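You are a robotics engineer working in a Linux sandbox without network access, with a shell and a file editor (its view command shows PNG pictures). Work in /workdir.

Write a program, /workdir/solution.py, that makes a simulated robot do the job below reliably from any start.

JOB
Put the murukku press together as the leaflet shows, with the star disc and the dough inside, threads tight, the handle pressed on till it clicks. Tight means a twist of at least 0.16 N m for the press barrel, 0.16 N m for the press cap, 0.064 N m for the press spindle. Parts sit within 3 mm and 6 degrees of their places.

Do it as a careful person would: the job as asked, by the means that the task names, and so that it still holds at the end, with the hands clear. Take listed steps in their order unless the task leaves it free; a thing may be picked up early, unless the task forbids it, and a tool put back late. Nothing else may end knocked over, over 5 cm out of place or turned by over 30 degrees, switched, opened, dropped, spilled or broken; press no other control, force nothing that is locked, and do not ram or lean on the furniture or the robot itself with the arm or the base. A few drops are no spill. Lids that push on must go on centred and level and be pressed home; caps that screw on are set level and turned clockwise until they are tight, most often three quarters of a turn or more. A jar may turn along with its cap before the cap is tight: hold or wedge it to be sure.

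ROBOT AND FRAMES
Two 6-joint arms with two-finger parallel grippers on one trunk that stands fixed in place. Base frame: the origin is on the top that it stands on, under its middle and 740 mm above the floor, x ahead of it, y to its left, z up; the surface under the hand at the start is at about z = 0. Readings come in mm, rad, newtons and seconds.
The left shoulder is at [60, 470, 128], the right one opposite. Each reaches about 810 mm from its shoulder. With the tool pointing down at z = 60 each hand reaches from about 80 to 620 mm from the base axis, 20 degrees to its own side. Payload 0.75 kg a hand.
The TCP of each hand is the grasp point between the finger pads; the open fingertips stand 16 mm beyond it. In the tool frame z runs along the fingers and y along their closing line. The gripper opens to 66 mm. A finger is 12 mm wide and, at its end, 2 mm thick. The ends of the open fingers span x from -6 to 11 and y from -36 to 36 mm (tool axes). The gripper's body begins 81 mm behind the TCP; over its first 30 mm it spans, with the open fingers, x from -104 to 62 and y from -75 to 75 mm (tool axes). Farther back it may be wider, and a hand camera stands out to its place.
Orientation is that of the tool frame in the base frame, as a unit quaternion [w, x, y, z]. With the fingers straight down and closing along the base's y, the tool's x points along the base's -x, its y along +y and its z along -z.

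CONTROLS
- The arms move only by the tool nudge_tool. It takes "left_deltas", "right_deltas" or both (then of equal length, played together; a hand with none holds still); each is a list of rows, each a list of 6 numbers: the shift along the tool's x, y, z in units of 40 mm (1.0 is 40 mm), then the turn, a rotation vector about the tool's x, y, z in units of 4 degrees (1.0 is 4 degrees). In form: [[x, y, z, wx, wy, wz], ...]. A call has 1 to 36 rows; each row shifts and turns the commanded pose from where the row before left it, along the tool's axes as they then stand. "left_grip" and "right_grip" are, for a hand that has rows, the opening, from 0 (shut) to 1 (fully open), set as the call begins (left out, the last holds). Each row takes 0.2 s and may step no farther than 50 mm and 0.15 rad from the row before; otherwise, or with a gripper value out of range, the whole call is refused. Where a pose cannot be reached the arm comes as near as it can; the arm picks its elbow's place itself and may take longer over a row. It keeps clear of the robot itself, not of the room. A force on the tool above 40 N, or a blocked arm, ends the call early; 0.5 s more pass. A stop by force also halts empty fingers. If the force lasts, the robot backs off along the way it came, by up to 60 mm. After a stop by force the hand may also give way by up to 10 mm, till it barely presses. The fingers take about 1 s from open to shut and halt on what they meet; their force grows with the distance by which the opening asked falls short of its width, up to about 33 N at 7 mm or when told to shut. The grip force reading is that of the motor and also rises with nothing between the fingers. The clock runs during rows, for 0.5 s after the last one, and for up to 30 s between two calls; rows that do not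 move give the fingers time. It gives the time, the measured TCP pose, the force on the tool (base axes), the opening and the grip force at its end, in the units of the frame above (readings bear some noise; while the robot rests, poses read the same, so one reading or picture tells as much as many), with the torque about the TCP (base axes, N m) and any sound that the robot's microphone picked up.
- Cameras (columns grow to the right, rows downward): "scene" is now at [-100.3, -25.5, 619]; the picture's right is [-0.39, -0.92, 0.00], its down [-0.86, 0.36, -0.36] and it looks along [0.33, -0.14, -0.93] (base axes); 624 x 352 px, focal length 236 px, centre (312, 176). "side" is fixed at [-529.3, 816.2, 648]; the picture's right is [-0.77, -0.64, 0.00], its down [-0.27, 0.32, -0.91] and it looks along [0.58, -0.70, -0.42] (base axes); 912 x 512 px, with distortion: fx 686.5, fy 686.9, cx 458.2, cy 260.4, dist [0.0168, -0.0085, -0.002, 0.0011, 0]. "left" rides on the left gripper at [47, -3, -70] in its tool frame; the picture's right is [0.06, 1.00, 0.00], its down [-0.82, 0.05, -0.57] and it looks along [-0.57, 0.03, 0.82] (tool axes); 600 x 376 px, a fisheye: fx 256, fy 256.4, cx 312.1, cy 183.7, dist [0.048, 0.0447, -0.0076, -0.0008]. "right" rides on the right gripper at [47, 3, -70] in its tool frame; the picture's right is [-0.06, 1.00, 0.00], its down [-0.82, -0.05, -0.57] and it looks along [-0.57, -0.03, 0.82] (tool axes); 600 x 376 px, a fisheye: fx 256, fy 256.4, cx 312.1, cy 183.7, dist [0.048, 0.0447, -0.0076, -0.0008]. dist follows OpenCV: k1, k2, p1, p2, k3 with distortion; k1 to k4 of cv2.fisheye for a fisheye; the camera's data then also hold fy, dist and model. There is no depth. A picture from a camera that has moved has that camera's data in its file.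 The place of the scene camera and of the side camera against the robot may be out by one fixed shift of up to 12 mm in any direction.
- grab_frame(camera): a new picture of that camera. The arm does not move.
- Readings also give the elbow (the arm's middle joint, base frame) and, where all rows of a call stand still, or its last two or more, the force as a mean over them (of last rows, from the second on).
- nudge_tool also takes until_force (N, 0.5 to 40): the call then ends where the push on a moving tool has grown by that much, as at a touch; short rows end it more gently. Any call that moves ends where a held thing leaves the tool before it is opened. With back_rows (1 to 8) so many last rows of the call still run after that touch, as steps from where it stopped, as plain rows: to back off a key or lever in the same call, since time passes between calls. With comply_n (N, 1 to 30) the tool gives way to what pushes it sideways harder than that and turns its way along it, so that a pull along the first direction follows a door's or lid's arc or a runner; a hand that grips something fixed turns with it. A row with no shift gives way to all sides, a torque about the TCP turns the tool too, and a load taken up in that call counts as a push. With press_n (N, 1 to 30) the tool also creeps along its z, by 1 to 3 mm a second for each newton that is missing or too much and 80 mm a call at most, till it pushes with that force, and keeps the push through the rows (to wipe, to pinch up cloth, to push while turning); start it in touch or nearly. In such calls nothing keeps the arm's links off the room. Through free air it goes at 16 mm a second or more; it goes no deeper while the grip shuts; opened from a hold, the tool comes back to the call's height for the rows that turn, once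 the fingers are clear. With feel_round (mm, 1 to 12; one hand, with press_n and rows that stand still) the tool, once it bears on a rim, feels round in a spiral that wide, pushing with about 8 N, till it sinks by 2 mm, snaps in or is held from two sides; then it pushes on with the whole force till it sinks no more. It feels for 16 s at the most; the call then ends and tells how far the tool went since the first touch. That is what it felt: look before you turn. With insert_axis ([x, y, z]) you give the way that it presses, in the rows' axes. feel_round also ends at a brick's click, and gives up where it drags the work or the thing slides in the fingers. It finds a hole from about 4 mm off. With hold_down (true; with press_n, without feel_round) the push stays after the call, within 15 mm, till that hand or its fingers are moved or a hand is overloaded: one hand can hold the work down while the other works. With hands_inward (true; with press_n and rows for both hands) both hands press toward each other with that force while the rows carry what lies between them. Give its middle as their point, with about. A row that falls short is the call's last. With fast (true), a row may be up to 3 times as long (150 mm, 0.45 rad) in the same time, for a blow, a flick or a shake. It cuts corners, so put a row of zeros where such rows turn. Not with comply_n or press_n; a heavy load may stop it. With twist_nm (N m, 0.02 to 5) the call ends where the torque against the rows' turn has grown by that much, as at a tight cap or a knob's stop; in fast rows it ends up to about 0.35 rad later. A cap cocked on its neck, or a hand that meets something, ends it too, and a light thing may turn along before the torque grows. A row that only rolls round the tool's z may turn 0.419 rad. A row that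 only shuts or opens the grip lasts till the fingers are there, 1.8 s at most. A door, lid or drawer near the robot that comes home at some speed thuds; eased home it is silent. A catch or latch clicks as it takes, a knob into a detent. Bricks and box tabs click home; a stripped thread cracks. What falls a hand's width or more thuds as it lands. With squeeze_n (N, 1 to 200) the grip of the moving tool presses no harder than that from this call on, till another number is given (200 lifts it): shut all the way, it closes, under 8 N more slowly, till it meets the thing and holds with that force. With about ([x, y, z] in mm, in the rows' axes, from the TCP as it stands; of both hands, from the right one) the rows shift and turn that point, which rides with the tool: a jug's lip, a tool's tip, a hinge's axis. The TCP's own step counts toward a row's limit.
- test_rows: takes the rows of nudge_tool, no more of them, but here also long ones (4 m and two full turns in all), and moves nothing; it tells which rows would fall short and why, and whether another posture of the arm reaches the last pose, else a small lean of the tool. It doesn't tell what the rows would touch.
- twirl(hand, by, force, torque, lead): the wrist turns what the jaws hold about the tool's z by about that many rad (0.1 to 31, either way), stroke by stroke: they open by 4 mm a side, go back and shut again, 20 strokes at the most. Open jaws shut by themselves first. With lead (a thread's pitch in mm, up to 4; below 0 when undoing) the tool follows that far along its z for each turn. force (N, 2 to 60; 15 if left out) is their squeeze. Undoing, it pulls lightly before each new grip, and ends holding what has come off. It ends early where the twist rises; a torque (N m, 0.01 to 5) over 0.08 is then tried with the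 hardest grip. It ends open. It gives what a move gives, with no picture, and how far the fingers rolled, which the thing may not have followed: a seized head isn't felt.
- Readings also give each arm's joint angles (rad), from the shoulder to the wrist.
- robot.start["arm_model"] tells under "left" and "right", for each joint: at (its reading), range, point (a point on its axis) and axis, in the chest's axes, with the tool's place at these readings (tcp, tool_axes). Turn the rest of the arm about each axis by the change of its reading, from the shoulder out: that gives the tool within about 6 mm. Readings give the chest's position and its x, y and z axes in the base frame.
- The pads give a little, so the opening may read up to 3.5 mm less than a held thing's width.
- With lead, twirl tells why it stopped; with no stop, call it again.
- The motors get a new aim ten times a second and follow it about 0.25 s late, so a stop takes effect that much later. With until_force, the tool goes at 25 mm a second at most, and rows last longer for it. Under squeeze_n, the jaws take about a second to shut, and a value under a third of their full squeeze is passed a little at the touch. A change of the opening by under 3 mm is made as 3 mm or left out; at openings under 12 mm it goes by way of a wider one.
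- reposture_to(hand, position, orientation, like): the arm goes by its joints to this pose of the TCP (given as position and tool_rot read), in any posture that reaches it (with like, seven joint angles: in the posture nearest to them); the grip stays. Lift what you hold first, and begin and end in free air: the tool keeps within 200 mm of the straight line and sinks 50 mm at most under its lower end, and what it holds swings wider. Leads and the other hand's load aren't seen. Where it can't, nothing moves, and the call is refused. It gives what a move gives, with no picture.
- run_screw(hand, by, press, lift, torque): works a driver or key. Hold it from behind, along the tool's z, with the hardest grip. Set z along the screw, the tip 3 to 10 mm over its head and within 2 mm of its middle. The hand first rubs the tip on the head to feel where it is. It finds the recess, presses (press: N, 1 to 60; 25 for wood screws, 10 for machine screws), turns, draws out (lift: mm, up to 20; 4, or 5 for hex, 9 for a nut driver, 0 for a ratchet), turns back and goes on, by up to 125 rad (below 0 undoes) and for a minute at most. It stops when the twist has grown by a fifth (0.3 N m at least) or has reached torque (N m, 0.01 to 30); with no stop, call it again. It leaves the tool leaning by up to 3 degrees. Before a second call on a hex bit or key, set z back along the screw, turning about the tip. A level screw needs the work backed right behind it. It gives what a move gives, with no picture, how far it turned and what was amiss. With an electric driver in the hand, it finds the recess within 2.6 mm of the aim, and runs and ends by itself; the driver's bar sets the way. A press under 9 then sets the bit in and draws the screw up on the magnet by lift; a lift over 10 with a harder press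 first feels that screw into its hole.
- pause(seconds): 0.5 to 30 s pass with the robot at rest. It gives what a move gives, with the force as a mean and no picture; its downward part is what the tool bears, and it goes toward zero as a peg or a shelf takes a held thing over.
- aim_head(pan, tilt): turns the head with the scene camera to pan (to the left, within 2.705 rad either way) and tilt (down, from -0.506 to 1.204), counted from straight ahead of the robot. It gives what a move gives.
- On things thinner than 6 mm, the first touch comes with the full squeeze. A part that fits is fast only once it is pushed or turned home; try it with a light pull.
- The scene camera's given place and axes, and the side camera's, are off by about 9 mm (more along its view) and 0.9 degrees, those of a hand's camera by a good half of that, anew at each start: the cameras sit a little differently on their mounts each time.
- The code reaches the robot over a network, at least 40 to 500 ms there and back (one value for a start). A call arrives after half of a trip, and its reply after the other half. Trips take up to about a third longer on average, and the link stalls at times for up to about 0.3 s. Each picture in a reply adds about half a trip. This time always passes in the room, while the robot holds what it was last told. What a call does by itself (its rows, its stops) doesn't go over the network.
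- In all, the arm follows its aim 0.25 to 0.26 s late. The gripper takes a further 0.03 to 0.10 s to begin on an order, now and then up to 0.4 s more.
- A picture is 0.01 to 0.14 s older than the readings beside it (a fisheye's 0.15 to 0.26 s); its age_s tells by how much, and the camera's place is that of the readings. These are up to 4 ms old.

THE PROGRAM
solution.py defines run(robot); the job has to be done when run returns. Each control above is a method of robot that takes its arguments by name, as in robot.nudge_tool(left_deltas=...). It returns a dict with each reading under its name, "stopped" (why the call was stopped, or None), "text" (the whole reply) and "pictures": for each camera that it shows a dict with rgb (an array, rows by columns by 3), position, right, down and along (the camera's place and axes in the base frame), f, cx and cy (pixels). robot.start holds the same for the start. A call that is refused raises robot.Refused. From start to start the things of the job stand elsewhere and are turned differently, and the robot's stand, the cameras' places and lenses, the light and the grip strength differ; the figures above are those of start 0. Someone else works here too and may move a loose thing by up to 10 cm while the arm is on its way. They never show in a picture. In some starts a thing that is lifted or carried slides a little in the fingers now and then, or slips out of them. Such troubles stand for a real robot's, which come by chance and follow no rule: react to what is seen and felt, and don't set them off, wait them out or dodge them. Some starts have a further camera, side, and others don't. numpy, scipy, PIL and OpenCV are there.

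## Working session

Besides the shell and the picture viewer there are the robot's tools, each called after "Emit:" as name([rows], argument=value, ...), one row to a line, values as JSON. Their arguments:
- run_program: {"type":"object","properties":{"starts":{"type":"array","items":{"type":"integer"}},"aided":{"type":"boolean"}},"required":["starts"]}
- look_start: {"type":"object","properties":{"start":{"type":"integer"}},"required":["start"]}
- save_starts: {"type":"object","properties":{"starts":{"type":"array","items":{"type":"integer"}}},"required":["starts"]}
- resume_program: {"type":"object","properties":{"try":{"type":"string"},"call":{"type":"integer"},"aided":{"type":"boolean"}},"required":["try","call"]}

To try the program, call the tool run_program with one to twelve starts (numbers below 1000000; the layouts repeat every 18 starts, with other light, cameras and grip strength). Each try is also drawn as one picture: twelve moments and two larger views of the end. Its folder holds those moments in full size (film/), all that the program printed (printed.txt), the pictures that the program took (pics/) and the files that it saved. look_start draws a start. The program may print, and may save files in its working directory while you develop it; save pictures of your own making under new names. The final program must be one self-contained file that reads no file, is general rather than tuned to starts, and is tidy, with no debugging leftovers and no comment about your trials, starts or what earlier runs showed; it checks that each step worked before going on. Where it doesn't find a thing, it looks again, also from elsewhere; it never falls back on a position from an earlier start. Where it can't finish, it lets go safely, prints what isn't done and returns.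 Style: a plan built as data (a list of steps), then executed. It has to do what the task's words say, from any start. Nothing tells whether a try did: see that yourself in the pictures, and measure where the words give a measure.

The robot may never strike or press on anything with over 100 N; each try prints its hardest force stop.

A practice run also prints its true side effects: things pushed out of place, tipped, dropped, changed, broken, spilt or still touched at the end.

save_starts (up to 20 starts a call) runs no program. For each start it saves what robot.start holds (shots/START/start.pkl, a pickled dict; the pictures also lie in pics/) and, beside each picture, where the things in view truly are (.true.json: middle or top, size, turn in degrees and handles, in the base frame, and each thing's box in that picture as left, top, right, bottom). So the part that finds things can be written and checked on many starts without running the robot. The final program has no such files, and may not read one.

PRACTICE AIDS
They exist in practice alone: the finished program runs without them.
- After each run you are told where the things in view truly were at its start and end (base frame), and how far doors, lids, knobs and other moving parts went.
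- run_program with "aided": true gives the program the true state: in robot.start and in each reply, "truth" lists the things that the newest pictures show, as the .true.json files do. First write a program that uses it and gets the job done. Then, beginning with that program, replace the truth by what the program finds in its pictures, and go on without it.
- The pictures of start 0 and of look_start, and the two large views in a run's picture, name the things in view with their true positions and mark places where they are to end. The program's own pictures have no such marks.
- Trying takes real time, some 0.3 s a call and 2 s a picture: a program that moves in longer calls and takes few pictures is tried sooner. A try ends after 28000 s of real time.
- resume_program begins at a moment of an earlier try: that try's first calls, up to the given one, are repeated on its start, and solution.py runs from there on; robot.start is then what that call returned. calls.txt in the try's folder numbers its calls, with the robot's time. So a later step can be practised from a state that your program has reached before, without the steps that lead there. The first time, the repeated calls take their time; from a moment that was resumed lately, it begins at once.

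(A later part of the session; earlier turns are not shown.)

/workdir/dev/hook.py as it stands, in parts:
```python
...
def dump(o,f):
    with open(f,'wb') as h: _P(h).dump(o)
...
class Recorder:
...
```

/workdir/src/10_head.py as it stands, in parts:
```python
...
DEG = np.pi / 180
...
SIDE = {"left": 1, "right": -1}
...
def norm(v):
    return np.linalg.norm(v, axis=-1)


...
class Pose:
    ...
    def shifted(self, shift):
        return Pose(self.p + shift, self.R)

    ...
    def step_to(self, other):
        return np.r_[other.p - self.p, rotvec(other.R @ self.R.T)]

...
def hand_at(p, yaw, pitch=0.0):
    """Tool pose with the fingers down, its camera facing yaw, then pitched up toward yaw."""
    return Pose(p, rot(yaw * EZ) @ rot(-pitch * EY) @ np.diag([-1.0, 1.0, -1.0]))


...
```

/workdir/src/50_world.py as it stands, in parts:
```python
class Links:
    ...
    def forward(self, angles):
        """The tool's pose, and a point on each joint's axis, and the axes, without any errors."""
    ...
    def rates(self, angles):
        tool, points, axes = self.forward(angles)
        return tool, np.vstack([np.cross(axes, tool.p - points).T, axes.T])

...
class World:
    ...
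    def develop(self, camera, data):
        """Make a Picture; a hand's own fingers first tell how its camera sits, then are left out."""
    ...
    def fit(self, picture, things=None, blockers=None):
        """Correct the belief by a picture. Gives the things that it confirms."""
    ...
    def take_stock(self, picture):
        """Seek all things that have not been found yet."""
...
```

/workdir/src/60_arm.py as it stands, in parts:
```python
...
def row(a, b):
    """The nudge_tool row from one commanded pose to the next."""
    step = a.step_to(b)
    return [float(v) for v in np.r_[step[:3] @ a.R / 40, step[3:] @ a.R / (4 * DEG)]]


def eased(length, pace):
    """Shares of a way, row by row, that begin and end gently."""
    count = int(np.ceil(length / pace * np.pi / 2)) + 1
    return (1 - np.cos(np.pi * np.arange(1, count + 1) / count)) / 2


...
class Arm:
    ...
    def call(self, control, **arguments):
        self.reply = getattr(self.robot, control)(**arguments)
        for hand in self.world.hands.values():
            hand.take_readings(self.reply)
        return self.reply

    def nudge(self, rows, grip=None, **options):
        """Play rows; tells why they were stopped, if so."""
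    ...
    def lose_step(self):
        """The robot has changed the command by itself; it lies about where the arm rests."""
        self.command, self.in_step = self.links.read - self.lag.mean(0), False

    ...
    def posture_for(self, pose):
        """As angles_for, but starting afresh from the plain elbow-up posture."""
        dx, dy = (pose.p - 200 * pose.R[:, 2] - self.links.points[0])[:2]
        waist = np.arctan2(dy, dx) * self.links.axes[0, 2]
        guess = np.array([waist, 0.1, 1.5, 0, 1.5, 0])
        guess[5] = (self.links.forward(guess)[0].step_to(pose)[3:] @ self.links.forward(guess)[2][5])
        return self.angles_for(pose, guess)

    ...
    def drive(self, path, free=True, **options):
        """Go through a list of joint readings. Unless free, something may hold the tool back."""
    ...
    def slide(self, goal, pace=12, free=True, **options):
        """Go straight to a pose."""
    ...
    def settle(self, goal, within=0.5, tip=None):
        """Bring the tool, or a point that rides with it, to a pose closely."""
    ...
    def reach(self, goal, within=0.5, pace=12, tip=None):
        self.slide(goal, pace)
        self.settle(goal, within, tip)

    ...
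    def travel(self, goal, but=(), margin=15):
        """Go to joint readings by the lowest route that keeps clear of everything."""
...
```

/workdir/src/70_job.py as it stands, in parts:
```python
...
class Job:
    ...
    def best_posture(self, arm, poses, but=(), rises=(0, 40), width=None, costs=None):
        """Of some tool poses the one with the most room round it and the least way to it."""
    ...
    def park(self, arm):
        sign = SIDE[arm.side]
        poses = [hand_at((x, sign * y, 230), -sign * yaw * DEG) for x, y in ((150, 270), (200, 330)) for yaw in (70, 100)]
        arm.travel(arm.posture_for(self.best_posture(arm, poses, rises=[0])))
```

```bash
cd /workdir && cat src/50_world.py
```

```text
class Links:
    """The chain of one arm, with estimated errors of its joint readings and of its base."""

    JOINTS = [0, 1, 3, 4, 5, 6]

    def __init__(self, belief, model, chest):
        self.belief = belief
        self.block = belief.add(np.r_[np.array([1.5, 0.9, 0.9, 3, 2.2, 2.4]) * DEG, 6, 6, 6])
        self.zero, self.limits, points, axes = (np.array(model[key])[self.JOINTS]
                                                for key in ("at", "range", "point", "axis"))
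        self.points, self.axes = points + chest, unit(axes)
        self.tool = Pose(model["tcp"] + chest, Rotation.from_matrix(np.transpose(model["tool_axes"])).as_matrix())
        self.read = self.zero

    @property
    def offsets(self):
        return self.belief.x[self.block][:6]

    @property
    def shift(self):
        return self.belief.x[self.block][6:]

    def forward(self, angles):
        """The tool's pose, and a point on each joint's axis, and the axes, without any errors."""
        link, points, axes = Pose(), [], []
        for point, axis, angle in zip(self.points, self.axes, angles - self.zero):
            points.append(link @ point)
            axes.append(link.R @ axis)
            turn = rot(axis * angle)
            link = link @ Pose(point - turn @ point, turn)
        return link @ self.tool, np.array(points), np.array(axes)

    def rates(self, angles):
        tool, points, axes = self.forward(angles)
        return tool, np.vstack([np.cross(axes, tool.p - points).T, axes.T])

    def inverse(self, pose, angles):
        """Joint angles for a pose, near to the given ones; None if it is out of reach."""
        weights = np.repeat([1, 200], 3)
        for _ in range(40):
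            tool, J = self.rates(angles)
            J, miss = J * weights[:, None], tool.step_to(pose) * weights
            if norm(miss) < 0.003:
                return angles
            step = np.linalg.solve(J.T @ J + np.eye(6), J.T @ miss)
            angles = angles + step / max(1, abs(step).max() / 0.5)
        return None

    @property
    def pose(self):
        return self.forward(self.read + self.offsets)[0].shifted(self.shift)

    def jacobian(self):
        _, points, axes = self.forward(self.read + self.offsets)
        J = self.belief.jacobian()
        J[:, self.block] = np.c_[np.vstack([np.cross(points + self.shift, axes).T, axes.T]), np.eye(6, 3)]
        return J

    def body(self, angles):
        """Base, upper arm and forearm as solids in the base frame."""
        points = self.forward(angles)[1] + self.shift
        solids = [Tube(0, 105, 0, 25, Pose(points[0] * (1, 1, 0))), Tube(0, 70, 0, 150, Pose(points[0] * (1, 1, 0)))]
        for a, b in ((points[1], points[2]), (points[2], points[4])):
            turn = Rotation.align_vectors([b - a], [EZ])[0].as_matrix()
            solids.append(Tube(0, 40, -20, norm(b - a) + 20, Pose(a, turn)))
        return Shape(0, solids)


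class Hand(Frame):
    """The tool's true frame. Its own correction is the play that differs from pose to pose."""

    PLAY = spread(0.9, tilt=0.25)

    def __init__(self, belief, side, start):
        self.side = side
        self.links = Links(belief, start["arm_model"][side], np.array(start["chest position"]))
        super().__init__(belief, Pose(), self.PLAY, self.links)
        self.width, self.held = 66.0, None
        self.take_readings(start)
        mount = self.links.forward(self.links.read)[0].inv() @ Picture(side, start["pictures"][side]).given
        self.camera = Frame(belief, mount, spread(5, tilt=0.6), self)
        self.fingers = Thing(belief, "fingers", None)
        self.fingers.put(Pose(), spread(0.15), self)
        self.camera_checked = False

    def take_readings(self, reply):
        links = self.links
        w, x, y, z = reply[self.side + "_tool_rot"]
        read = Pose(reply[self.side + "_position"], Rotation.from_quat([x, y, z, w]).as_matrix())
        angles = np.array(reply[self.side + "_joint angles"])[links.JOINTS]
        # The position is given more finely than the joint angles.
        tool, J = links.rates(angles)
        weights = np.repeat([1 / 0.08, 1 / 0.0008], 3)
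        J, miss = J * weights[:, None], tool.step_to(read) * weights
        angles = angles + np.linalg.solve(J.T @ J + np.eye(6) / 0.0004 ** 2, J.T @ miss)
        keep = np.exp(-max(norm(angles - links.read) - 0.003, 0) / 0.6)
        self.fade(keep, self.PLAY * np.sqrt(1 - keep ** 2))
        links.read, self.width = angles, reply[self.side + "_width"]


class World:
    """Where everything is, as far as the pictures tell."""

    def __init__(self, start):
        self.belief = Belief()
        self.hands = {side: Hand(self.belief, side, start) for side in SIDE}
        self.scene = Frame(self.belief, Picture("scene", start["pictures"]["scene"]).given, spread(12, tilt=0.9))
        self.things = {name: Thing(self.belief, name, shape) for name, shape in SHAPES.items()}
        self.table_colours = {}

    def __getitem__(self, name):
        return self.things[name]

    def known(self):
        return [thing for thing in self.things.values() if thing.base]

    def camera(self, picture):
        return self.scene if picture.camera == "scene" else self.hands[picture.camera].camera

    def blockers(self, picture):
        blockers = [(thing.shape, thing.pose) for thing in self.known() if thing.visible] + [(MAST, Pose())]
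        for hand in self.hands.values():
            blockers.append((hand.links.body(hand.links.read + hand.links.offsets), Pose()))
            if hand.side != picture.camera:
                blockers.append((hand_shape(round(hand.width)), hand.pose))
        return blockers

    def obstacles(self, hand, but=()):
        """What a hand has to keep clear of."""
        other = self.hands["left" if hand.side == "right" else "right"]
        things = [thing for thing in self.known() if thing is not hand.held and thing.name not in but]
        return [(thing.shape, thing.pose) for thing in things] + [
            (MAST, Pose()), (hand_shape(round(other.width)), other.pose),
            (other.links.body(other.links.read + other.links.offsets), Pose()),
            (Shape(0, hand.links.body(hand.links.read).solids[:2]), Pose())]

    def develop(self, camera, data):
        """Make a Picture; a hand's own fingers first tell how its camera sits, then are left out."""
        picture = Picture(camera, data, self.table_colours.get(camera))
        self.table_colours[camera] = picture.table_colour
        hand = self.hands.get(camera)
        if hand:
            if not hand.camera_checked and hand.width > 64 and not hand.held:
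                hand.fingers.shape = open_fingers(hand.width)
                hand.camera_checked = bool(self.fit(picture, [hand.fingers], blockers=[]))
            for outline in finger_outlines(hand.width + 2 * bool(hand.held)):
                picture.blank(hand.camera.own.local(outline))
        return picture

    def fit(self, picture, things=None, blockers=None):
        """Correct the belief by a picture. Gives the things that it confirms."""
        belief, camera = self.belief, self.camera(picture)
        blockers = self.blockers(picture) if blockers is None else blockers
        prior = belief.x.copy(), belief.P.copy()
        things = things or [thing for thing in self.known() if thing.visible and thing.shape.outlines]
        sights = [Sight(thing, picture, camera, blockers) for thing in things]
        sights = [sight for sight in sights if sight.coverage > 0.25 and len(sight.X) >= 10]
        self.expected = [sight.thing for sight in sights]
        found = []
        for thing in [sight.thing for sight in sorted(sights, key=lambda s: -s.coverage * len(s.X))]:
            sight = Sight(thing, picture, camera, blockers)
            if sight.coverage < 0.2:
                continue
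            J = thing.relative(camera)
            step = sight.search(J @ belief.P @ J.T)
            if sight.colour_match(step[None]) + sight.edge_match(step[None]) > MATCH:
                belief.update([sight.rough_evidence(step)])
                found.append(thing)
        while True:
            sights = [Sight(thing, picture, camera, blockers) for thing in found]
            sights = [sight for sight in sights if len(sight.X) >= 10]
            for reach in (4, 3, 2, 2, 2):
                belief.update([sight.edge_evidence(reach) for sight in sights], prior)
            found = [sight.thing for sight in sights if sight.fitting > FITTING]
            if len(found) == len(sights):
                self.sights = sights
                return found

    def discover(self, name, picture, height=0.0, centre=(180, 0), reach=480, yaws=None):
        """Seek a thing that stands upright somewhere round a centre. Tells if it was found."""
        thing, camera = self[name], self.camera(picture)
        shape, eye = thing.shape, camera.pose
        blockers = [b for b in self.blockers(picture) if b[0] is not shape]
        pitch = 6 if norm(shape.patches[0][1]).max() > 80 else 3
        spots = lattice(*[np.arange(c - reach, c + reach, pitch) for c in centre[:2]], [height])
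        spots = spots[(norm(spots[:, :2] - centre[:2]) < reach) & picture.over_table(picture.project(eye.local(spots)))]
        for other, at in blockers:
            spots = spots[other.distance(at.local(spots + 3 * EZ)) > -1] if height == 0 else spots
        if yaws is None:
            yaws = np.arange(-90, 90, 7.5) * DEG if shape.period else [0.0]
        candidates = []
        for yaw in yaws:
            left, merit = spots, np.zeros(len(spots))
            for material, points in shape.patches if thing.as_found else shape.own:
                points = points[::1 + len(points) // 9] @ rot(yaw * EZ).T
                pixels = picture.project(eye.local(left)[:, None] + points @ eye.R)
                merit = merit + np.log(0.1 + picture.sample(picture.material(material), pixels).mean(1))
                keep = np.argsort(-merit)[:max(300, (merit > merit.max(initial=-9) - 0.9).sum())]
                left, merit = left[keep], merit[keep]
            candidates += [(m, upright(p, yaw)) for m, p in zip(merit[:150], left)]
        tried, results = [], []
        doubt = spread(5, 1, 0.3, 6 if shape.period else 0)
        for _, pose in sorted(candidates, key=lambda c: -c[0]):
            if len(tried) < 6 and all(norm(pose.p - other) > 20 for other in tried):
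                tried.append(pose.p)
                sight = Sight(thing, picture, camera, blockers, pose)
                if sight.coverage > 0.3:
                    step = sight.search(np.diag(doubt ** 2))
                    merit = (sight.colour_match(step[None]) + sight.edge_match(step[None]))[0]
                    results.append((merit, pose @ Pose().moved(step)))
        self.results = results
        if not results or max(r[0] for r in results) < (DISCOVER if shape.outlines else 0.5):
            return False
        pose = max(results, key=lambda r: r[0])[1]
        thing.put(upright((*pose.p[:2], height), pose.yaw), spread(40, 0.3, 0.2, 10 if shape.period else 0))
        thing.observe(camera, eye.inv() @ thing.pose, spread(4, 50, 30, 3))
        return True

    def take_stock(self, picture):
        """Seek all things that have not been found yet."""
        for name in ("leaflet", "disc holder", "spindle holder", "ring", "cap", "piston", "barrel", "dough",
                     "saucer", "disc", "handle"):
            support, height = STANDS_ON.get(name, (None, 0))
            if self[name].base is None and (support is None or self[support].base):
                near = dict(centre=self[support].pose.p, reach=110) if support else {}
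                self.discover(name, picture, height, **near)
        holder, handle = self["spindle holder"], self["handle"]
        if self["spindle"].base is None and handle.base:
            if holder.pose.local(handle.pose.p)[0] < 0:
                holder.base = holder.base @ upright((0, 0, 0), np.pi)
            self["spindle"].put(Pose((-75, 0, 12)), spread(1.5, 0.5, 0.7, 0), holder)
            self["spindle"].attach(self.belief)


STANDS_ON = {"disc": ("disc holder", 26), "handle": ("spindle holder", 12), "dough": (None, 5)}
MATCH, FITTING, DISCOVER = 0.8, 0.35, 1.15
```

```bash
cd /workdir && cat src/60_arm.py src/70_job.py
```

```text
# ---------------------------------------------------------------------------------------------
# Motion
# ---------------------------------------------------------------------------------------------

def row(a, b):
    """The nudge_tool row from one commanded pose to the next."""
    step = a.step_to(b)
    return [float(v) for v in np.r_[step[:3] @ a.R / 40, step[3:] @ a.R / (4 * DEG)]]


def eased(length, pace):
    """Shares of a way, row by row, that begin and end gently."""
    count = int(np.ceil(length / pace * np.pi / 2)) + 1
    return (1 - np.cos(np.pi * np.arange(1, count + 1) / count)) / 2


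STILL = [0.0] * 6


class Arm:
    """Moves one hand to true poses.

    A joint rests off its command by gravity and friction. That lag is learnt for either direction
    of turning and added to the command; what remains is corrected from the readings.
    """

    FRICTION = np.array([5.5, 8.5, 9.5, 1.8, 2.2, 6]) / 1000
    SAG = np.array([-1, 8, 12, 0, -2, -1]) / 1000

    def __init__(self, robot, world, side):
        self.robot, self.world, self.side = robot, world, side
        self.hand = world.hands[side]
        self.links = self.hand.links
        self.lag = np.array([self.SAG - self.FRICTION, self.SAG + self.FRICTION])
        self.command, self.in_step, self.reply = None, False, None

    def call(self, control, **arguments):
        self.reply = getattr(self.robot, control)(**arguments)
        for hand in self.world.hands.values():
            hand.take_readings(self.reply)
        return self.reply

    def nudge(self, rows, grip=None, **options):
        """Play rows; tells why they were stopped, if so."""
        if grip is not None:
            options[self.side + "_grip"] = float(np.clip(grip / 66, 0, 1))
        for first in range(0, len(rows), 36):
            stopped = self.call("nudge_tool", **{self.side + "_deltas": rows[first:first + 36]}, **options)["stopped"]
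            if stopped:
                self.lose_step()
                return stopped
        return None

    def lose_step(self):
        """The robot has changed the command by itself; it lies about where the arm rests."""
        self.command, self.in_step = self.links.read - self.lag.mean(0), False

    def get_in_step(self):
        if not self.in_step:
            self.lag = self.SAG + np.clip(self.lag.mean(0) - self.SAG, -0.02, 0.02) + np.outer([-1, 1], self.FRICTION)
            self.lose_step()
            pose = self.links.forward(self.command)[0]
            x, y, z, w = map(float, Rotation.from_matrix(pose.R).as_quat())
            self.call("reposture_to", hand=self.side, position=pose.p.tolist(), orientation=[w, x, y, z],
                      like=np.insert(self.command, 2, 0).tolist())
            self.in_step = True

    def angles_for(self, pose, near=None):
        """The joint readings at which the tool truly has this pose, or None."""
        links = self.links
        near = links.read if near is None else near
        angles = links.inverse((pose @ self.hand.own.inv()).shifted(-links.shift), near + links.offsets)
        if angles is None:
            return None
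        angles = angles - links.offsets
        inside = (angles > links.limits[:, 0] + 0.05) & (angles < links.limits[:, 1] - 0.05)
        return angles if inside.all() and angles[2] > 0.28 else None

    def posture_for(self, pose):
        """As angles_for, but starting afresh from the plain elbow-up posture."""
        dx, dy = (pose.p - 200 * pose.R[:, 2] - self.links.points[0])[:2]
        waist = np.arctan2(dy, dx) * self.links.axes[0, 2]
        guess = np.array([waist, 0.1, 1.5, 0, 1.5, 0])
        guess[5] = (self.links.forward(guess)[0].step_to(pose)[3:] @ self.links.forward(guess)[2][5])
        return self.angles_for(pose, guess)

    def pose_at(self, angles):
        return self.links.forward(angles + self.links.offsets)[0].shifted(self.links.shift) @ self.hand.own

    def drive(self, path, free=True, **options):
        """Go through a list of joint readings. Unless free, something may hold the tool back."""
        links, rows = self.links, []
        start = turned_at = links.read
        way, lag, pose = np.zeros(6), links.read - self.command, links.forward(self.command)[0]
        for angles in path:
            turning = abs(angles - turned_at) > 0.0008
            way[turning] = np.sign(angles - turned_at)[turning]
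            turned_at = np.where(turning, angles, turned_at)
            lag = np.where(way > 0, self.lag[0], np.where(way < 0, self.lag[1], lag))
            self.command, before = angles - lag, pose
            pose = links.forward(self.command)[0]
            rows.append(row(before, pose))
        stopped = self.nudge(rows + [STILL], **options)
        if free and not stopped:
            lag = links.read - self.command
            far = abs(links.read - start) > 0.03
            for sign, own, other in ((1, *self.lag), (-1, *self.lag[::-1])):
                stuck = (way == sign) & (sign * (links.read - start) < 0.0008) & ~far
                own[way == sign] = (lag - sign * stuck * 0.3 * self.FRICTION)[way == sign]
                other[(way == sign) & far] = (lag + 2 * sign * self.FRICTION)[(way == sign) & far]
            if (abs(lag - self.SAG) > 0.07).any():
                self.in_step = False
        return stopped

    def slide(self, goal, pace=12, free=True, **options):
        """Go straight to a pose."""
        start = self.hand.pose
        step, path = start.step_to(goal), [self.links.read]
        for share in eased(max(norm(step[:3]), norm(step[3:]) * pace / 0.11), pace):
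            path.append(self.angles_for(start.moved(step * share), path[-1]))
            if path[-1] is None:
                raise Failed(f"the {self.side} arm cannot reach {goal.p.round()}")
        return self.drive(path[1:], free, **options)

    def settle(self, goal, within=0.5, tip=None):
        """Bring the tool, or a point that rides with it, to a pose closely."""
        for attempt in range(5):
            pose = self.hand.pose
            step = pose.step_to(goal)
            lever = np.zeros(3) if tip is None else pose.R @ tip
            miss = step[:3] + np.cross(step[3:], lever)
            if norm(miss * (1, 1, 0.5)) < within and norm(step[3:] * (1, 1, 0.3)) < 0.7 * DEG:
                break
            if norm(miss) > 5 or norm(step[3:]) > 3 * DEG:
                self.slide(goal)
                continue
            # The large joints stick, so the wrist takes over what is too fine for them.
            J = self.links.rates(self.links.read + self.links.offsets)[1]
            J[:3] += np.cross(J[3:].T, lever).T
            weights = np.array([1, 1, 0.5, 40, 40, 20])
            J, wanted = J * weights[:, None], np.r_[miss, step[3:]] * weights
            turn = np.linalg.solve(J.T @ J + np.eye(6), J.T @ wanted)
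            used = abs(turn) > np.array([1.5, 2, 2, 0, 0, 6]) * (1 + attempt / 2) / 1000
            turn[:] = 0
            turn[used] = np.linalg.solve(J[:, used].T @ J[:, used] + np.eye(used.sum()), J[:, used].T @ wanted)
            self.drive([self.links.read + turn * share for share in (0.6, 1)])

    def reach(self, goal, within=0.5, pace=12, tip=None):
        self.slide(goal, pace)
        self.settle(goal, within, tip)

    def grip(self, width, squeeze=200):
        self.nudge([STILL], grip=width, squeeze_n=squeeze)
        self.nudge([STILL] * 2)
        return self.hand.width

    def clearance(self, angles, obstacles, width=None):
        """Least distance of hand, forearm and load from the obstacles and the table."""
        hand, pose = self.hand, self.pose_at(angles)
        points = pose @ hand_shape(round(hand.width if width is None else width)).surface
        joints = self.links.forward(angles + self.links.offsets)[1] + self.links.shift
        forearm = np.linspace(joints[2], joints[4], 10)[:, None] + 35 * np.vstack([np.eye(3), -np.eye(3)])
        points = np.vstack([points, *forearm])
        if hand.held:
            points = np.vstack([points, pose @ hand.held.own @ hand.held.shape.surface])
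        return min([points[:, 2].min()] + [shape.gap(at.local(points)) for shape, at in obstacles])

    def _between(self, a, b):
        """Joint readings row by row from a to b."""
        poses = [self.links.forward(a + (b - a) * share)[0] for share in np.linspace(0, 1, 5)]
        steps = np.array([p.step_to(q) for p, q in zip(poses, poses[1:])])
        length = 4 * max(norm(steps[:, :3]).max() / 32, norm(steps[:, 3:]).max() / 0.125)
        return [a + (b - a) * share for share in eased(length, 1)]

    def travel(self, goal, but=(), margin=15):
        """Go to joint readings by the lowest route that keeps clear of everything."""
        self.get_in_step()
        obstacles, start = self.world.obstacles(self.hand, but), self.links.read

        def over(angles, rise):
            return angles if rise == 0 else self.angles_for(self.pose_at(angles).raised(rise), angles)

        nodes = {(end, rise): over(angles, rise) for end, angles in (("start", start), ("goal", goal))
                 for rise in (0, 25, 55, 90, 130, 180)}
        for x, y, z in itertools.product((130, 220), (130, 270), (170, 260)):
            via = self.posture_for(hand_at((x, SIDE[self.side] * y, z), -SIDE[self.side] * np.pi / 2))
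            nodes["via", x, y, z] = None if via is None else np.r_[via[:5], (start[5] + goal[5]) / 2]
        places = {key: self.pose_at(angles).p for key, angles in nodes.items() if angles is not None}
        ups, downs, vias = ([key for key in places if key[0] == kind] for kind in ("start", "goal", "via"))
        routes = [list(dict.fromkeys([("start", 0), up, *via, down, ("goal", 0)]))
                  for up in ups for down in downs for via in [()] + [(v,) for v in vias]]
        routes.sort(key=lambda route: sum(norm(places[a] - places[b]) + 30 for a, b in zip(route, route[1:])))
        ends = {key: self.clearance(nodes[key], obstacles) for key in (("start", 0), ("goal", 0))}

        @functools.lru_cache(maxsize=None)
        def lack(a, b):
            """How much a leg comes nearer than it should; close to a tight end less is asked."""
            worst = 0.0
            for angles in self._between(nodes[a], nodes[b])[::-1]:
                place = self.pose_at(angles).p
                asked = min([margin] + [gap - 2 + 0.2 * norm(place - places[key]) for key, gap in ends.items()])
                worst = max(worst, asked - self.clearance(angles, obstacles))
                if worst > 0.6 * margin:
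                    break
            return worst

        for allowed in (0, 0.3 * margin, 0.6 * margin):
            for route in routes:
                legs = list(zip(route, route[1:]))
                if all(lack(a, b) <= allowed for a, b in legs):
                    return self.drive([angles for a, b in legs for angles in self._between(nodes[a], nodes[b])])
        raise Failed(f"no clear way for the {self.side} hand to {places['goal', 0].round()}")
# ---------------------------------------------------------------------------------------------
# Skills
# ---------------------------------------------------------------------------------------------

class Job:
    def __init__(self, robot):
        self.robot, self.world = robot, World(robot.start)
        self.arms = {side: Arm(robot, self.world, side) for side in SIDE}

    def picture(self, camera):
        return self.world.develop(camera, self.robot.grab_frame(camera=camera)["pictures"][camera])

    def look(self, camera):
        """Take a picture into the belief; gives the names of the things that it confirms."""
        return [thing.name for thing in self.world.fit(self.picture(camera))]

    def best_posture(self, arm, poses, but=(), rises=(0, 40), width=None, costs=None):
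        """Of some tool poses the one with the most room round it and the least way to it."""
        obstacles, rated = self.world.obstacles(arm.hand, but), []
        for pose, cost in zip(poses, costs or itertools.repeat(0)):
            postures = [arm.posture_for(pose.raised(rise)) for rise in rises]
            if all(angles is not None for angles in postures):
                room = min(arm.clearance(angles, obstacles, width) for angles in postures)
                roll = postures[0][5]
                rated.append((min(room, 25) - cost - 2 * abs(roll) - abs(roll - arm.links.read[5]), room, pose))
        if not rated or max(rating[1] for rating in rated) < 1:
            raise Failed(f"no room for the {arm.side} hand")
        return max(rated, key=lambda rating: rating[0])[2]

    def park(self, arm):
        sign = SIDE[arm.side]
        poses = [hand_at((x, sign * y, 230), -sign * yaw * DEG) for x, y in ((150, 270), (200, 330)) for yaw in (70, 100)]
        arm.travel(arm.posture_for(self.best_posture(arm, poses, rises=[0])))
```

```bash
cd /workdir && cat dev/hook.py dev/e1.py build.py
```

```text
import io as _io, os as _os, pickle as _pk, time as _time
_TN={'press foot ring':'ring','star disc':'disc','roll of dough':'dough','press piston':'piston','press barrel':'barrel','press cap':'cap','press spindle':'spindle','press handle':'handle','steel saucer':'saucer','spindle holder':'spindle holder','disc holder':'disc holder'}
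np.set_printoptions(precision=1,suppress=True,linewidth=200)
class _P(_pk.Pickler):
    def persistent_id(s,o):
        if isinstance(o,type) and globals().get(o.__name__) is o: return ('c',o.__name__)
        if isinstance(o,Shape): return ('s',next((k for k,v in SHAPES.items() if v is o),None))
        if isinstance(o,Sight): return ('s',None)
        if isinstance(o,Recorder): return ('r',0)
class _U(_pk.Unpickler):
    def persistent_load(s,i): return globals()[i[1]] if i[0]=='c' else SHAPES.get(i[1]) if i[0]=='s' else s.robot
def dump(o,f):
    with open(f,'wb') as h: _P(h).dump(o)
def load(f,robot=None):
    u=_U(open(f,'rb')); u.robot=robot; return u.load()
class Recorder:
    def __init__(s,robot): s.real=robot; s.start=robot.start; s.Refused=robot.Refused; s.n=0; s.truth={}; s.log=open('calls.log','w'); s.note(robot.start); s.calls=[]
    def note(s,r):
        T=r.get('truth') or []
        for t in (T['things'] if isinstance(T,dict) else T):
            if t['name'] in _TN: s.truth[_TN[t['name']]]=(s.n,t)
    def __getattr__(s,name):
        def f(**k):
            try: r=getattr(s.real,name)(**k)
            except s.Refused as e: print('REFUSED',name,e); s.log.write(f'REFUSED {name} {e}\n'); raise
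            s.n+=1; s.note(r); a={kk:(len(v) if 'deltas' in kk else np.round(v,2).tolist() if isinstance(v,(list,float)) else v) for kk,v in k.items()}
            h=k.get('hand') or ('left' if 'left_deltas' in k else 'right')
            keep={kk:v for kk,v in r.items() if kk not in('pictures','text','truth')}; s.calls.append((s.n,name,k,keep))
            known=('time_s','chest','head pan','left_','right_','left joints','right joints')
            extra=' | '.join(l for l in r['text'].split('\n') if l and not l.startswith(known)) if name!='grab_frame' else ''
            s.log.write(f"{s.n} {name} {a} t={r.get('time_s')} "+' '.join(f"{kk}={r.get(h+'_'+kk)}" for kk in ('position','force','torque','width','gripper_force') if h+'_'+kk in r)+f" {extra}\n"); s.log.flush()
            if r.get('stopped') or (extra and name!='test_rows'): print(f'   [{s.n} {name}]',r.get('stopped') or '',extra[:400])
            return r
        return f
REC=None
_fit=World.fit
def _logged_fit(self,picture,things=None,blockers=None):
    if REC is None or blockers is not None: return _fit(self,picture,things,blockers)
    _os.makedirs('looks',exist_ok=True); name=f'looks/{REC.n:03d}_{picture.camera}'
    maps,picture.maps=picture.maps,{}
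    t,c=picture.tones,picture.colour; picture.tones=picture.colour=None
    dump((self,picture,things),name+'.pkl'); picture.maps,picture.tones,picture.colour=maps,t,c
    cam=self.camera(picture); before=cam.pose; found=_fit(self,picture,things,blockers); d=before.step_to(cam.pose)
    im=cv2.resize((255*(picture.rgb[...,::-1]/255.)**.8).astype(np.uint8),None,fx=2,fy=2,interpolation=cv2.INTER_CUBIC)
    for s in self.sights:
        for u in picture.project((cam.pose.inv()@s.thing.pose)@s.X): cv2.circle(im,tuple(int(v) for v in np.round(u*2+.5)),1,(0,255,0),-1)
    cv2.imwrite(name+'.jpg',im)
    o=[]
    for s in self.sights:
        n,t=REC.truth.get(s.thing.name,(-1,None)); e=''
        if n==REC.n and 'holder' not in s.thing.name and s.thing.name!='saucer': e=str(s.thing.pose@(t['size'][2]/2*EZ)-t['centre']).replace(' ',',').replace(',,',',')
        o.append(f"{s.thing.name[:4]}{'H' if 'holder' in s.thing.name else ''}:{s.fitting:.2f}{e}")
    REC.log.write(f"   LOOK {name} d={d[:3]}{d[3:]/DEG} {' '.join(o)} MISS {[t.name for t in self.expected if t not in found]}\n"); REC.log.flush()
    return found
World.fit=_logged_fit
def say(*a):
    print(f'@{REC.n}',*a); REC.log.write('>>> '+' '.join(map(str,a))+'\n'); REC.log.flush()
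def true(name):
    n,t=REC.truth.get(name,(-1,None)); return t and f"{name}@{n}{t['centre']} yaw{t['yaw']} tilt{t['tilt']} z{t['foot_top_z']}"
def checkpoint(job,label):
    dump(job,f'state_{REC.n}.pkl'); say('CHECKPOINT',label,_os.getcwd())
YAWS=np.arange(-180,180,15)*DEG
def pick(job,arm,name,gz,width,squeeze,opening=66,hover=45):
    W=job.world; t=W[name]; hand=arm.hand
    but=(name,'disc holder','spindle holder','saucer')
    g=job.best_posture(arm,[hand_at(t.pose@(gz*EZ),y) for y in YAWS],but=but,width=opening,rises=(0,hover))
    goal=lambda: Pose(t.pose@(gz*EZ),g.R)
    if abs(hand.width-opening)>3: arm.grip(opening)
    arm.travel(arm.posture_for(goal().raised(hover)))
    t.loosen(spread(4,0,0,0)); say(name,'hover',job.look(arm.side))
    arm.reach(goal().raised(20),1); t.loosen(spread(1,0,0,0)); job.look(arm.side)
    arm.reach(goal(),0.5,pace=8); t.loosen(spread(1,0,0,0)); job.look(arm.side)
    arm.settle(goal(),0.5)
    say('before grip: thing in hand',(hand.pose.inv()@t.pose).p,true(name))
    w=arm.grip(0,squeeze); say('width',w,arm.reply[arm.side+'_gripper_force'])
    t.attach(hand); hand.held=t; t.as_found=False; t.loosen(spread(1,0.5,0.7,0))
    arm.slide(hand.pose.raised(15),8)
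    f=job.look(arm.side); say('held',name in f,t.own.p,'tilt',t.pose.tilt/DEG,true(name))
def over(job,arm,t,base,z,yaw):
    return upright(base.pose.p*(1,1,0)+z*EZ,yaw)@t.own.inv()
def bring(job,arm,t,base,z,hover,but):
    """t's base over base's axis at height z"""
    poses=[over(job,arm,t,base,z,y) for y in YAWS]
    g=job.best_posture(arm,poses,but=but,rises=(0,hover)); yaw=(g@t.own).yaw
    goal=lambda dz=0: over(job,arm,t,base,z+dz,yaw)
    arm.travel(arm.posture_for(goal(hover)))
    t.loosen(spread(1,1,1.5,0),about=-t.own.p@t.own.R); base.loosen(spread(2,0,0,2)); say('over',job.look(arm.side),t.own.p)
    arm.reach(goal(6),0.7,tip=t.own.p); job.look(arm.side)
    arm.reach(goal(),0.4,pace=5,tip=t.own.p); job.look(arm.side); arm.settle(goal(),0.4,tip=t.own.p)
    say('placed',(base.pose.inv()@t.pose).p,'tilt',t.pose.tilt/DEG,true(t.name),true(base.name))
    return goal
def run(robot):
    global REC
    REC=robot=Recorder(robot)
    try:
        job=Job(robot); W=job.world; L,R=job.arms['left'],job.arms['right']
        pic=W.develop('scene',robot.start['pictures']['scene']); W.take_stock(pic); W.fit(pic)
        for a in (L,R):
            job.park(a); job.look(a.side)
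        job.look('scene')
        for a in (R,L):
            s=SIDE[a.side]
            for p,y in (((170,s*130,190),-s*120),((110,s*200,200),-s*170)):
                a.travel(a.posture_for(job.best_posture(a,[hand_at(p,(y+d)*DEG) for d in (0,20,-20)],rises=[0]))); job.look(a.side)
            if a is R: job.park(a)
        checkpoint(job,'surveyed')
        disc,ring,barrel=W['disc'],W['ring'],W['barrel']
        pick(job,L,'disc',13.5,49,15)
        goal=bring(job,L,disc,ring,18,25,('ring',))
        L.grip(58); L.hand.held=None; disc.put(Pose((0,0,3)),spread(1,0.5,1,0),ring)
        L.slide(L.hand.pose.raised(30)); say(job.look('left'),(ring.pose.inv()@disc.pose).p,true('disc'))
        checkpoint(job,'disc in')
        pick(job,L,'barrel',97,49,200)
        goal=bring(job,L,barrel,ring,18,20,('ring','disc'))
        checkpoint(job,'barrel over')
        for dz in (-4,-8,-11,-14,-17):
            L.slide(goal(dz),4,free=False); job.look('left'); say(dz,barrel.pose.p,L.reply['left_force'],true('barrel'))
        checkpoint(job,'barrel set')
    finally:
        _pk.dump(REC.calls,open('calls.pkl','wb'))
#!/usr/bin/env python3
"""build.py [dev-file ...]: concatenate src/*.py (and development add-ons) into solution.py"""
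import sys,glob
parts=[open(f).read().strip('\n') for f in sorted(glob.glob('src/*.py'))+sys.argv[1:]]
open('solution.py','w').write('\n\n\n'.join(parts)+'\n')
```

```bash
cd /workdir && python3 - <<'EOF'
import re
s=open('src/60_arm.py').read()
a=s.index('class Arm:'); b=s.index('    def call(self')
s=s[:a]+'''class Arm:
    """Moves one hand to true poses.

    A joint rests off its command by gravity and friction. That lag, after turning up and after
    turning down, is added to the command; what remains is corrected from the readings.
    """

    LAG = np.array([[-7, -1.7, 2, -2.4, -1, -5], [4, -6.2, 19, 1, 0, 2.5]]) / 1000
    LAG_PER_METRE = np.outer([17, 82], np.eye(6)[1]) / 1000
    LARGE = np.arange(6) < 3

    def __init__(self, robot, world, side):
        self.robot, self.world, self.side = robot, world, side
        self.hand = world.hands[side]
        self.links = self.hand.links
        self.learnt = np.zeros((2, 6))
        self.command, self.in_step, self.reply = None, False, None

    def lag(self, angles):
        points = self.links.forward(angles)[1]
        return self.LAG + self.LAG_PER_METRE * norm((points[4] - points[1])[:2]) / 1000 + self.learnt

'''+s[b:]
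a=s.index('    def lose_step'); b=s.index('    def angles_for')
s=s[:a]+'''    def lose_step(self):
        """The robot has changed the command by itself; it lies about where the arm rests."""
        self.command, self.in_step = self.links.read - self.lag(self.links.read).mean(0), False

    def get_in_step(self):
        if not self.in_step:
            self.lose_step()
            pose = self.links.forward(self.command)[0]
            x, y, z, w = map(float, Rotation.from_matrix(pose.R).as_quat())
            self.call("reposture_to", hand=self.side, position=pose.p.tolist(), orientation=[w, x, y, z],
                      like=np.insert(self.command, 2, 0).tolist())
            self.in_step = True

'''+s[b:]
a=s.index('    def drive'); b=s.index('    def slide')
s=s[:a]+'''    def drive(self, path, free=True, **options):
        """Go through a list of joint readings. Unless free, something may hold the tool back."""
        links, commands = self.links, [self.command]
        start = turned_at = links.read
        way = np.zeros(6)
        for angles in path:
            turning = abs(angles - turned_at) > 0.0008
            way[turning] = np.sign(angles - turned_at)[turning]
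            turned_at = np.where(turning, angles, turned_at)
            up, down = self.lag(angles)
            commands.append(np.where(way > 0, angles - up, np.where(way < 0, angles - down, commands[-1])))
        if free:
            # Left at the verge of sliding, the large joints would creep on.
            commands += [commands[-1]] * 2 + [np.where(self.LARGE, angles - (up + down) / 2, commands[-1])]
        self.command = commands[-1]
        poses = [links.forward(command)[0] for command in commands]
        stopped = self.nudge([row(a, b) for a, b in zip(poses, poses[1:])], **options)
        if free and not stopped:
            miss = links.read - path[-1]
            for sign, learnt in zip((1, -1), self.learnt):
                slid = abs(links.read - start) > 0.004
                change = np.where(slid, 0.6 * miss, -0.003 * sign * (sign * miss < -0.002))
                learnt += np.clip(change, -0.006, 0.006) * (way == sign) * np.array([1, 1, 1, 0.3, 0.3, 0.5])
            self.learnt = np.clip(self.learnt, -0.025, 0.025)
            self.in_step &= abs(miss).max() < 0.05
        return stopped

'''+s[b:]
a=s.index('    def settle'); b=s.index('    def reach')
s=s[:a]+'''    def settle(self, goal, within=0.8, tip=(0, 0, 0), height=1.5):
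        """Bring the tool, or a point that rides with it, to a pose closely. Gives the miss."""
        for attempt in range(7):
            pose = self.hand.pose
            step, lever = pose.step_to(goal), pose.R @ tip
            miss = step[:3] + np.cross(step[3:], lever)
            slack = 1 + attempt / 4
            coarse = (abs(miss[2]) > height * slack or norm(miss[:2]) > 3.5 * slack
                      or norm(step[3:5]) > 1.2 * DEG * slack)
            turned = abs(step[5]) > 1.2 * DEG
            if attempt == 6 or not (coarse or turned or norm(miss[:2]) > within):
                return miss
            # The large joints stick, so the wrist takes over what is too fine for them.
            J = self.links.rates(self.links.read + self.links.offsets)[1]
            J[:3] += np.cross(J[3:].T, lever).T
            weights = np.array([1, 1, 0.7, 40, 40, 20])
            J, wanted = J * weights[:, None], np.r_[miss, step[3:]] * weights
            turn = np.linalg.solve(J.T @ J + np.eye(6), J.T @ wanted)
            used = abs(turn) > np.array([3, 3, 3, 0, 0, 12]) / 1000
            used &= coarse | ~self.LARGE
            turn[:] = 0
            turn[used] = np.linalg.solve(J[:, used].T @ J[:, used] + np.eye(used.sum()), J[:, used].T @ wanted)
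            self.drive([self.links.read + turn * share for share in eased(norm(miss), 6)])

'''+s[b:]
s=s.replace('''    def reach(self, goal, within=0.5, pace=12, tip=None):
        self.slide(goal, pace)
        self.settle(goal, within, tip)''','''    def reach(self, goal, within=0.8, pace=12, **tolerances):
        self.slide(goal, pace)
        return self.settle(goal, within, **tolerances)''')
open('src/60_arm.py','w').write(s)
EOF
cat > dev/e3.py <<'EOF'
def run(robot):
    global REC
    REC=robot=Recorder(robot)
    try:
        job=Job(robot); W=job.world; L,R=job.arms['left'],job.arms['right']
        pic=W.develop('scene',robot.start['pictures']['scene']); W.take_stock(pic); W.fit(pic)
        rnd=np.random.default_rng(1)
        for a in (L,R):
            job.park(a)
        for a in (L,R):
            s=SIDE[a.side]
            for k in range(6):
                p=np.array([rnd.uniform(150,280),s*rnd.uniform(0,300),rnd.uniform(190,230)])
                try: g=job.best_posture(a,[hand_at(p,y*DEG) for y in range(-180,180,30)],rises=[0,-40])
                except Failed as e: print(e); continue
                a.travel(a.posture_for(g)); o=[]
                for dz in (0,-20,-30):
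                    goal=g.shifted([rnd.normal()*1.5,rnd.normal()*1.5,dz]) if dz else g
                    if dz: a.slide(goal,8)
                    m0=a.hand.pose.step_to(goal)[:3]; n=REC.n; m=a.settle(goal)
                    o.append(f"{m0}->{m} n={REC.n-n} t={norm(a.hand.pose.step_to(goal)[3:5])/DEG:.1f}")
                print(a.side[0],' | '.join(o))
            print((a.learnt*1000).round(0).tolist())
            job.park(a)
    finally:
        _pk.dump(REC.calls,open('calls.pkl','wb'))
EOF
./build.py dev/hook.py dev/e3.py
```

```text
(no output)
```

Emit:
run_program(starts=[0,1], aided=true)

```text
start 0: the program ran to its end; ended at 189 s after 91 calls; force stops 0; side effects: none; picture: runs/007_start0/film.png
truly, at the start (base frame, mm): press foot ring middle [119.0, -76.0, 12.0], turned -119.0 degrees; star disc middle [66.0, 207.0, 28.0], turned -91.0 degrees; roll of dough middle [239.0, 274.0, 40.0], turned -86.0 degrees; press piston middle [68.0, -217.0, 16.0], turned -105.0 degrees; press barrel middle [179.0, 141.0, 53.0], turned -104.0 degrees; press cap middle [6.0, -296.0, 13.0], turned -81.0 degrees; press spindle middle [261.0, -247.0, 63.0], turned -103.0 degrees; press handle middle [235.0, -359.0, 28.0], turned -103.0 degrees; murukku press leaflet middle [423.0, 54.0, 133.0], turned -90.0 degrees; steel saucer middle [239.0, 274.0, 6.0], turned -86.0 degrees; spindle holder middle [244.0, -320.0, 19.0], turned -103.0 degrees; fine-hole disc middle [68.0, 290.0, 28.0], turned -91.0 degrees; ribbon disc middle [65.0, 124.0, 28.0], turned -91.0 degrees; disc holder middle [66.0, 207.0, 13.0], turned -91.0 degrees
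truly, at the end (base frame, mm): press foot ring middle [119.0, -76.0, 12.0], turned -119.0 degrees; star disc middle [66.0, 207.0, 28.0], turned -91.0 degrees; roll of dough middle [239.0, 274.0, 40.0], turned -86.0 degrees; press piston middle [68.0, -217.0, 16.0], turned -105.0 degrees; press barrel middle [179.0, 141.0, 53.0], turned -104.0 degrees; press cap middle [6.0, -296.0, 13.0], turned -81.0 degrees; press spindle middle [261.0, -247.0, 63.0], turned -103.0 degrees; press handle middle [235.0, -359.0, 28.0], turned -103.0 degrees; fine-hole disc middle [68.0, 290.0, 28.0], turned -91.0 degrees; disc holder middle [66.0, 207.0, 13.0], turned -91.0 degrees; spindle holder middle [244.0, -320.0, 19.0], turned -103.0 degrees; steel saucer middle [239.0, 274.0, 6.0], turned -86.0 degrees; ribbon disc middle [65.0, 124.0, 28.0], turned -91.0 degrees; murukku press leaflet middle [423.0, 54.0, 133.0], turned -90.0 degrees
l [ 0.2 -1.7  1.2]->[ 0.4 -0.3  1.1] n=1 t=0.3 | [-0.1 -0.4  0.3]->[-0.1 -0.4  0.3] n=0 t=0.1 | [-0.5  1.  -0.8]->[-0.2 -0.6 -0.7] n=4 t=0.6
l [ 1.1 -1.1 -1.3]->[-0.4  0.1 -1.4] n=4 t=0.3 | [ 1.3 -0.7  1.6]->[ 0.4 -0.3  1.7] n=2 t=0.2 | [-1.9 -0.1 -0.7]->[ 0.  -0.5 -0.8] n=2 t=0.2
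l [ 1.7 -0.7  1. ]->[-0.3  0.4 -0.8] n=1 t=0.5 | [ 1.3 -0.1  0.1]->[-0.2  0.4  0. ] n=1 t=0.3 | [ 1.5  0.6 -0.6]->[-0.5 -0.2 -0.5] n=2 t=0.6
l [ 0.8 -1.  -2.5]->[0.2 0.6 1.1] n=1 t=0.2 | [ 0.3 -0.7  0.9]->[ 0.3 -0.7  0.9] n=0 t=0.3 | [-0.8  0.3  0.2]->[ 0.2 -0.5  0.2] n=1 t=0.4
l [-2.4 -0.3  0.8]->[-0.1 -0.   0.3] n=1 t=0.8 | [-0.4 -0.2  0.2]->[-0.4 -0.2  0.2] n=0 t=0.4 | [ 0.2  0.8 -0.5]->[-0.5 -0.4 -0.6] n=1 t=0.1
l [-0.3 -0.9 -1.5]->[ 0.  0. -1.] n=4 t=0.2 | [-0.1 -0.1  1.6]->[-0.4  0.3 -1.9] n=1 t=0.2 | [0.9 0.7 2.3]->[ 0.2 -0.1  0.4] n=1 t=0.1
[[2.0, 2.0, -1.0, -0.0, 2.0, 3.0], [-2.0, 2.0, -4.0, -1.0, 1.0, 0.0]]
r [ 1.5 -0.2 -0.7]->[ 0.4  0.6 -0.9] n=3 t=0.4 | [ 0.6 -1.3 -1.7]->[ 0.8 -0.2  0.3] n=3 t=0.1 | [ 0.2 -0.7 -0.9]->[ 0.2 -0.7 -0.9] n=0 t=0.1
r [1.3 1.2 1. ]->[ 0.2 -0.2  1. ] n=1 t=0.1 | [-0.4  0.1  0.6]->[-0.4  0.1  0.6] n=0 t=0.1 | [-0.2  0.2 -1.1]->[-0.2  0.2 -1.1] n=0 t=0.2
r [ 0.5  1.3 -0.5]->[-0.5  0.3 -0.4] n=1 t=0.4 | [-0.7 -0.4  1.2]->[-0.7 -0.4  1.2] n=0 t=0.1 | [ 1.4  0.4 -0.2]->[-0.6  0.2 -0.8] n=1 t=0.5
r [ 0.   0.6 -1.6]->[ 0.4  0.1 -0.2] n=1 t=0.2 | [-0.9 -0.5  0.3]->[ 0.  -0.2  0.1] n=1 t=0.4 | [-0.2 -0.2  0.8]->[-0.2 -0.2  0.8] n=0 t=0.0
r [ 2.6 -0.5 -1.6]->[-0.3  0.1 -1.5] n=3 t=0.3 | [-0.1  2.   1. ]->[-0.3 -0.7  1. ] n=1 t=0.5 | [-0.6  1.1 -0. ]->[ 0.3  0.6 -0.3] n=1 t=0.5
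r [-1.1 -3.2 -0.8]->[-0.3  0.4 -0.7] n=1 t=1.1 | [-1.1  1.  -2.2]->[-0.3  0.7  1. ] n=1 t=0.2 | [-0.3  1.7  1.8]->[ 0.1 -0.3 -0.6] n=4 t=0.2
[[-2.0, -5.0, -1.0, 1.0, 5.0, 3.0], [-1.0, 0.0, -3.0, -1.0, 5.0, -3.0]]

start 1: the program ran to its end; ended at 178 s after 86 calls; force stops 0; side effects: none; picture: runs/007_start1/film.png
truly, at the start (base frame, mm): press foot ring middle [113.0, -11.0, 12.0], turned -106.0 degrees; star disc middle [30.0, 237.0, 28.0], turned -95.0 degrees; roll of dough middle [325.0, 175.0, 40.0], turned -81.0 degrees; press piston middle [40.0, -187.0, 16.0], turned -79.0 degrees; press barrel middle [223.0, 17.0, 53.0], turned -96.0 degrees; press cap middle [67.0, -269.0, 13.0], turned -88.0 degrees; press spindle middle [159.0, -195.0, 63.0], turned -78.0 degrees; press handle middle [183.0, -308.0, 28.0], turned -78.0 degrees; murukku press leaflet middle [416.0, -160.0, 133.0], turned -96.0 degrees; steel saucer middle [325.0, 175.0, 6.0], turned -81.0 degrees; spindle holder middle [175.0, -268.0, 19.0], turned -78.0 degrees; ribbon disc middle [23.0, 154.0, 28.0], turned -95.0 degrees; disc holder middle [30.0, 237.0, 13.0], turned -95.0 degrees; fine-hole disc middle [37.0, 319.0, 28.0], turned -95.0 degrees
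truly, at the end (base frame, mm): press foot ring middle [113.0, -11.0, 12.0], turned -106.0 degrees; star disc middle [30.0, 237.0, 28.0], turned -95.0 degrees; roll of dough middle [325.0, 175.0, 40.0], turned -81.0 degrees; press piston middle [40.0, -187.0, 16.0], turned -79.0 degrees; press barrel middle [223.0, 17.0, 53.0], turned -96.0 degrees; press cap middle [67.0, -269.0, 13.0], turned -88.0 degrees; press spindle middle [159.0, -195.0, 63.0], turned -78.0 degrees; press handle middle [183.0, -308.0, 28.0], turned -78.0 degrees; spindle holder middle [175.0, -268.0, 19.0], turned -78.0 degrees; fine-hole disc middle [37.0, 319.0, 28.0], turned -95.0 degrees; disc holder middle [30.0, 237.0, 13.0], turned -95.0 degrees; ribbon disc middle [23.0, 154.0, 28.0], turned -95.0 degrees; steel saucer middle [325.0, 175.0, 6.0], turned -81.0 degrees; murukku press leaflet middle [416.0, -160.0, 133.0], turned -96.0 degrees
l [ 0.5 -0.3  0.9]->[ 0.5 -0.3  0.9] n=0 t=0.0 | [-1.6  1.6 -0.4]->[-0.3  0.3 -0.6] n=2 t=0.4 | [ 1.8 -0.4  0.3]->[-0.1 -0.7  0.1] n=4 t=0.4
l [-0.7  0.8 -0.2]->[-0.5  0.2 -0.2] n=1 t=0.3 | [ 0.6  0.8 -1. ]->[ 0.1 -0.1 -1.1] n=2 t=0.1 | [-0.2  0.7 -1. ]->[-0.2  0.7 -1. ] n=0 t=0.3
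l [-0.4 -0.7  0. ]->[-0.4 -0.7  0. ] n=0 t=0.4 | [ 0.4  0.4 -0.7]->[ 0.4  0.4 -0.7] n=0 t=0.2 | [-2.  -0.9 -0.2]->[ 0.7 -0.3 -0.1] n=1 t=0.8
l [-0.  -0.3  0.8]->[-0.  -0.3  0.8] n=0 t=0.1 | [ 0.8 -0.2  2.4]->[-0.5  0.3 -1.1] n=1 t=0.7 | [ 1.5  3.1 -0.9]->[ 0.5  0.3 -1. ] n=1 t=0.5
l [-0.2 -0.4  0.1]->[-0.2 -0.4  0.1] n=0 t=0.3 | [-0.7 -1.5 -0.4]->[-0.1 -0.  -0.1] n=1 t=0.5 | [-0.6 -1.1 -0.2]->[ 0.4  0.2 -0.2] n=1 t=0.4
l [ 0.3  0.2 -0. ]->[ 0.3  0.2 -0. ] n=0 t=0.1 | [1.2 0.2 0.7]->[ 0.1 -0.3  0.7] n=1 t=0.4 | [ 2.7  0.7 -0. ]->[ 0.5 -0.5 -1.3] n=2 t=0.7
[[-1.0, 3.0, -3.0, -0.0, 0.0, -1.0], [-2.0, -0.0, -2.0, 0.0, 5.0, -2.0]]
r [ 0.1  0.9 -0.7]->[ 0.4 -0.2 -1.1] n=5 t=0.5 | [-0.1  1.   2. ]->[ 0.1 -0.3  0.8] n=5 t=0.2 | [-0.2 -0.9 -1.8]->[-0.1  0.4  0.8] n=3 t=0.2
r [ 1.8 -0.1  0. ]->[-0.4 -0.6  0.1] n=1 t=0.6 | [ 0.1 -0.7  0.5]->[ 0.1 -0.7  0.5] n=0 t=0.1 | [-0.9  2.  -0.1]->[-0.6 -0.3  0.1] n=1 t=0.6
r [-0.5  0.4 -1.2]->[-0.5  0.4 -1.2] n=0 t=0.2 | [-0.5 -0.6  0.7]->[ 0.  -0.1  0.5] n=1 t=0.4 | [ 0.4 -1.8 -0.8]->[-0.1 -0.1 -0.8] n=1 t=0.4
r [ 0.2 -0.2  1.6]->[-0.6  0.2 -1.6] n=2 t=0.7 | [ 0.8 -0.2 -0.8]->[-0.3 -0.7 -0.8] n=1 t=0.6 | [0.7 0.2 0.7]->[0.7 0.2 0.7] n=0 t=0.1
r [-3.   1.  -1.4]->[ 0.6  0.  -1.5] n=1 t=1.0 | [-1.3  0.8  2.6]->[-0.3  0.3 -0.2] n=2 t=0.5 | [ 0.6 -0.5  0.7]->[ 0.6 -0.5  0.7] n=0 t=0.2
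r [-1.  -1.1 -0.4]->[ 0.3  0.3 -0.4] n=1 t=0.2 | [ 0.7  1.  -0.4]->[-0.   0.6 -0.4] n=1 t=0.2 | [-1.  -1.6 -2.4]->[-0.6 -0.4  0.8] n=2 t=0.2
[[0.0, -3.0, 2.0, 0.0, -1.0, 2.0], [1.0, -2.0, 3.0, 0.0, -1.0, 0.0]]
```

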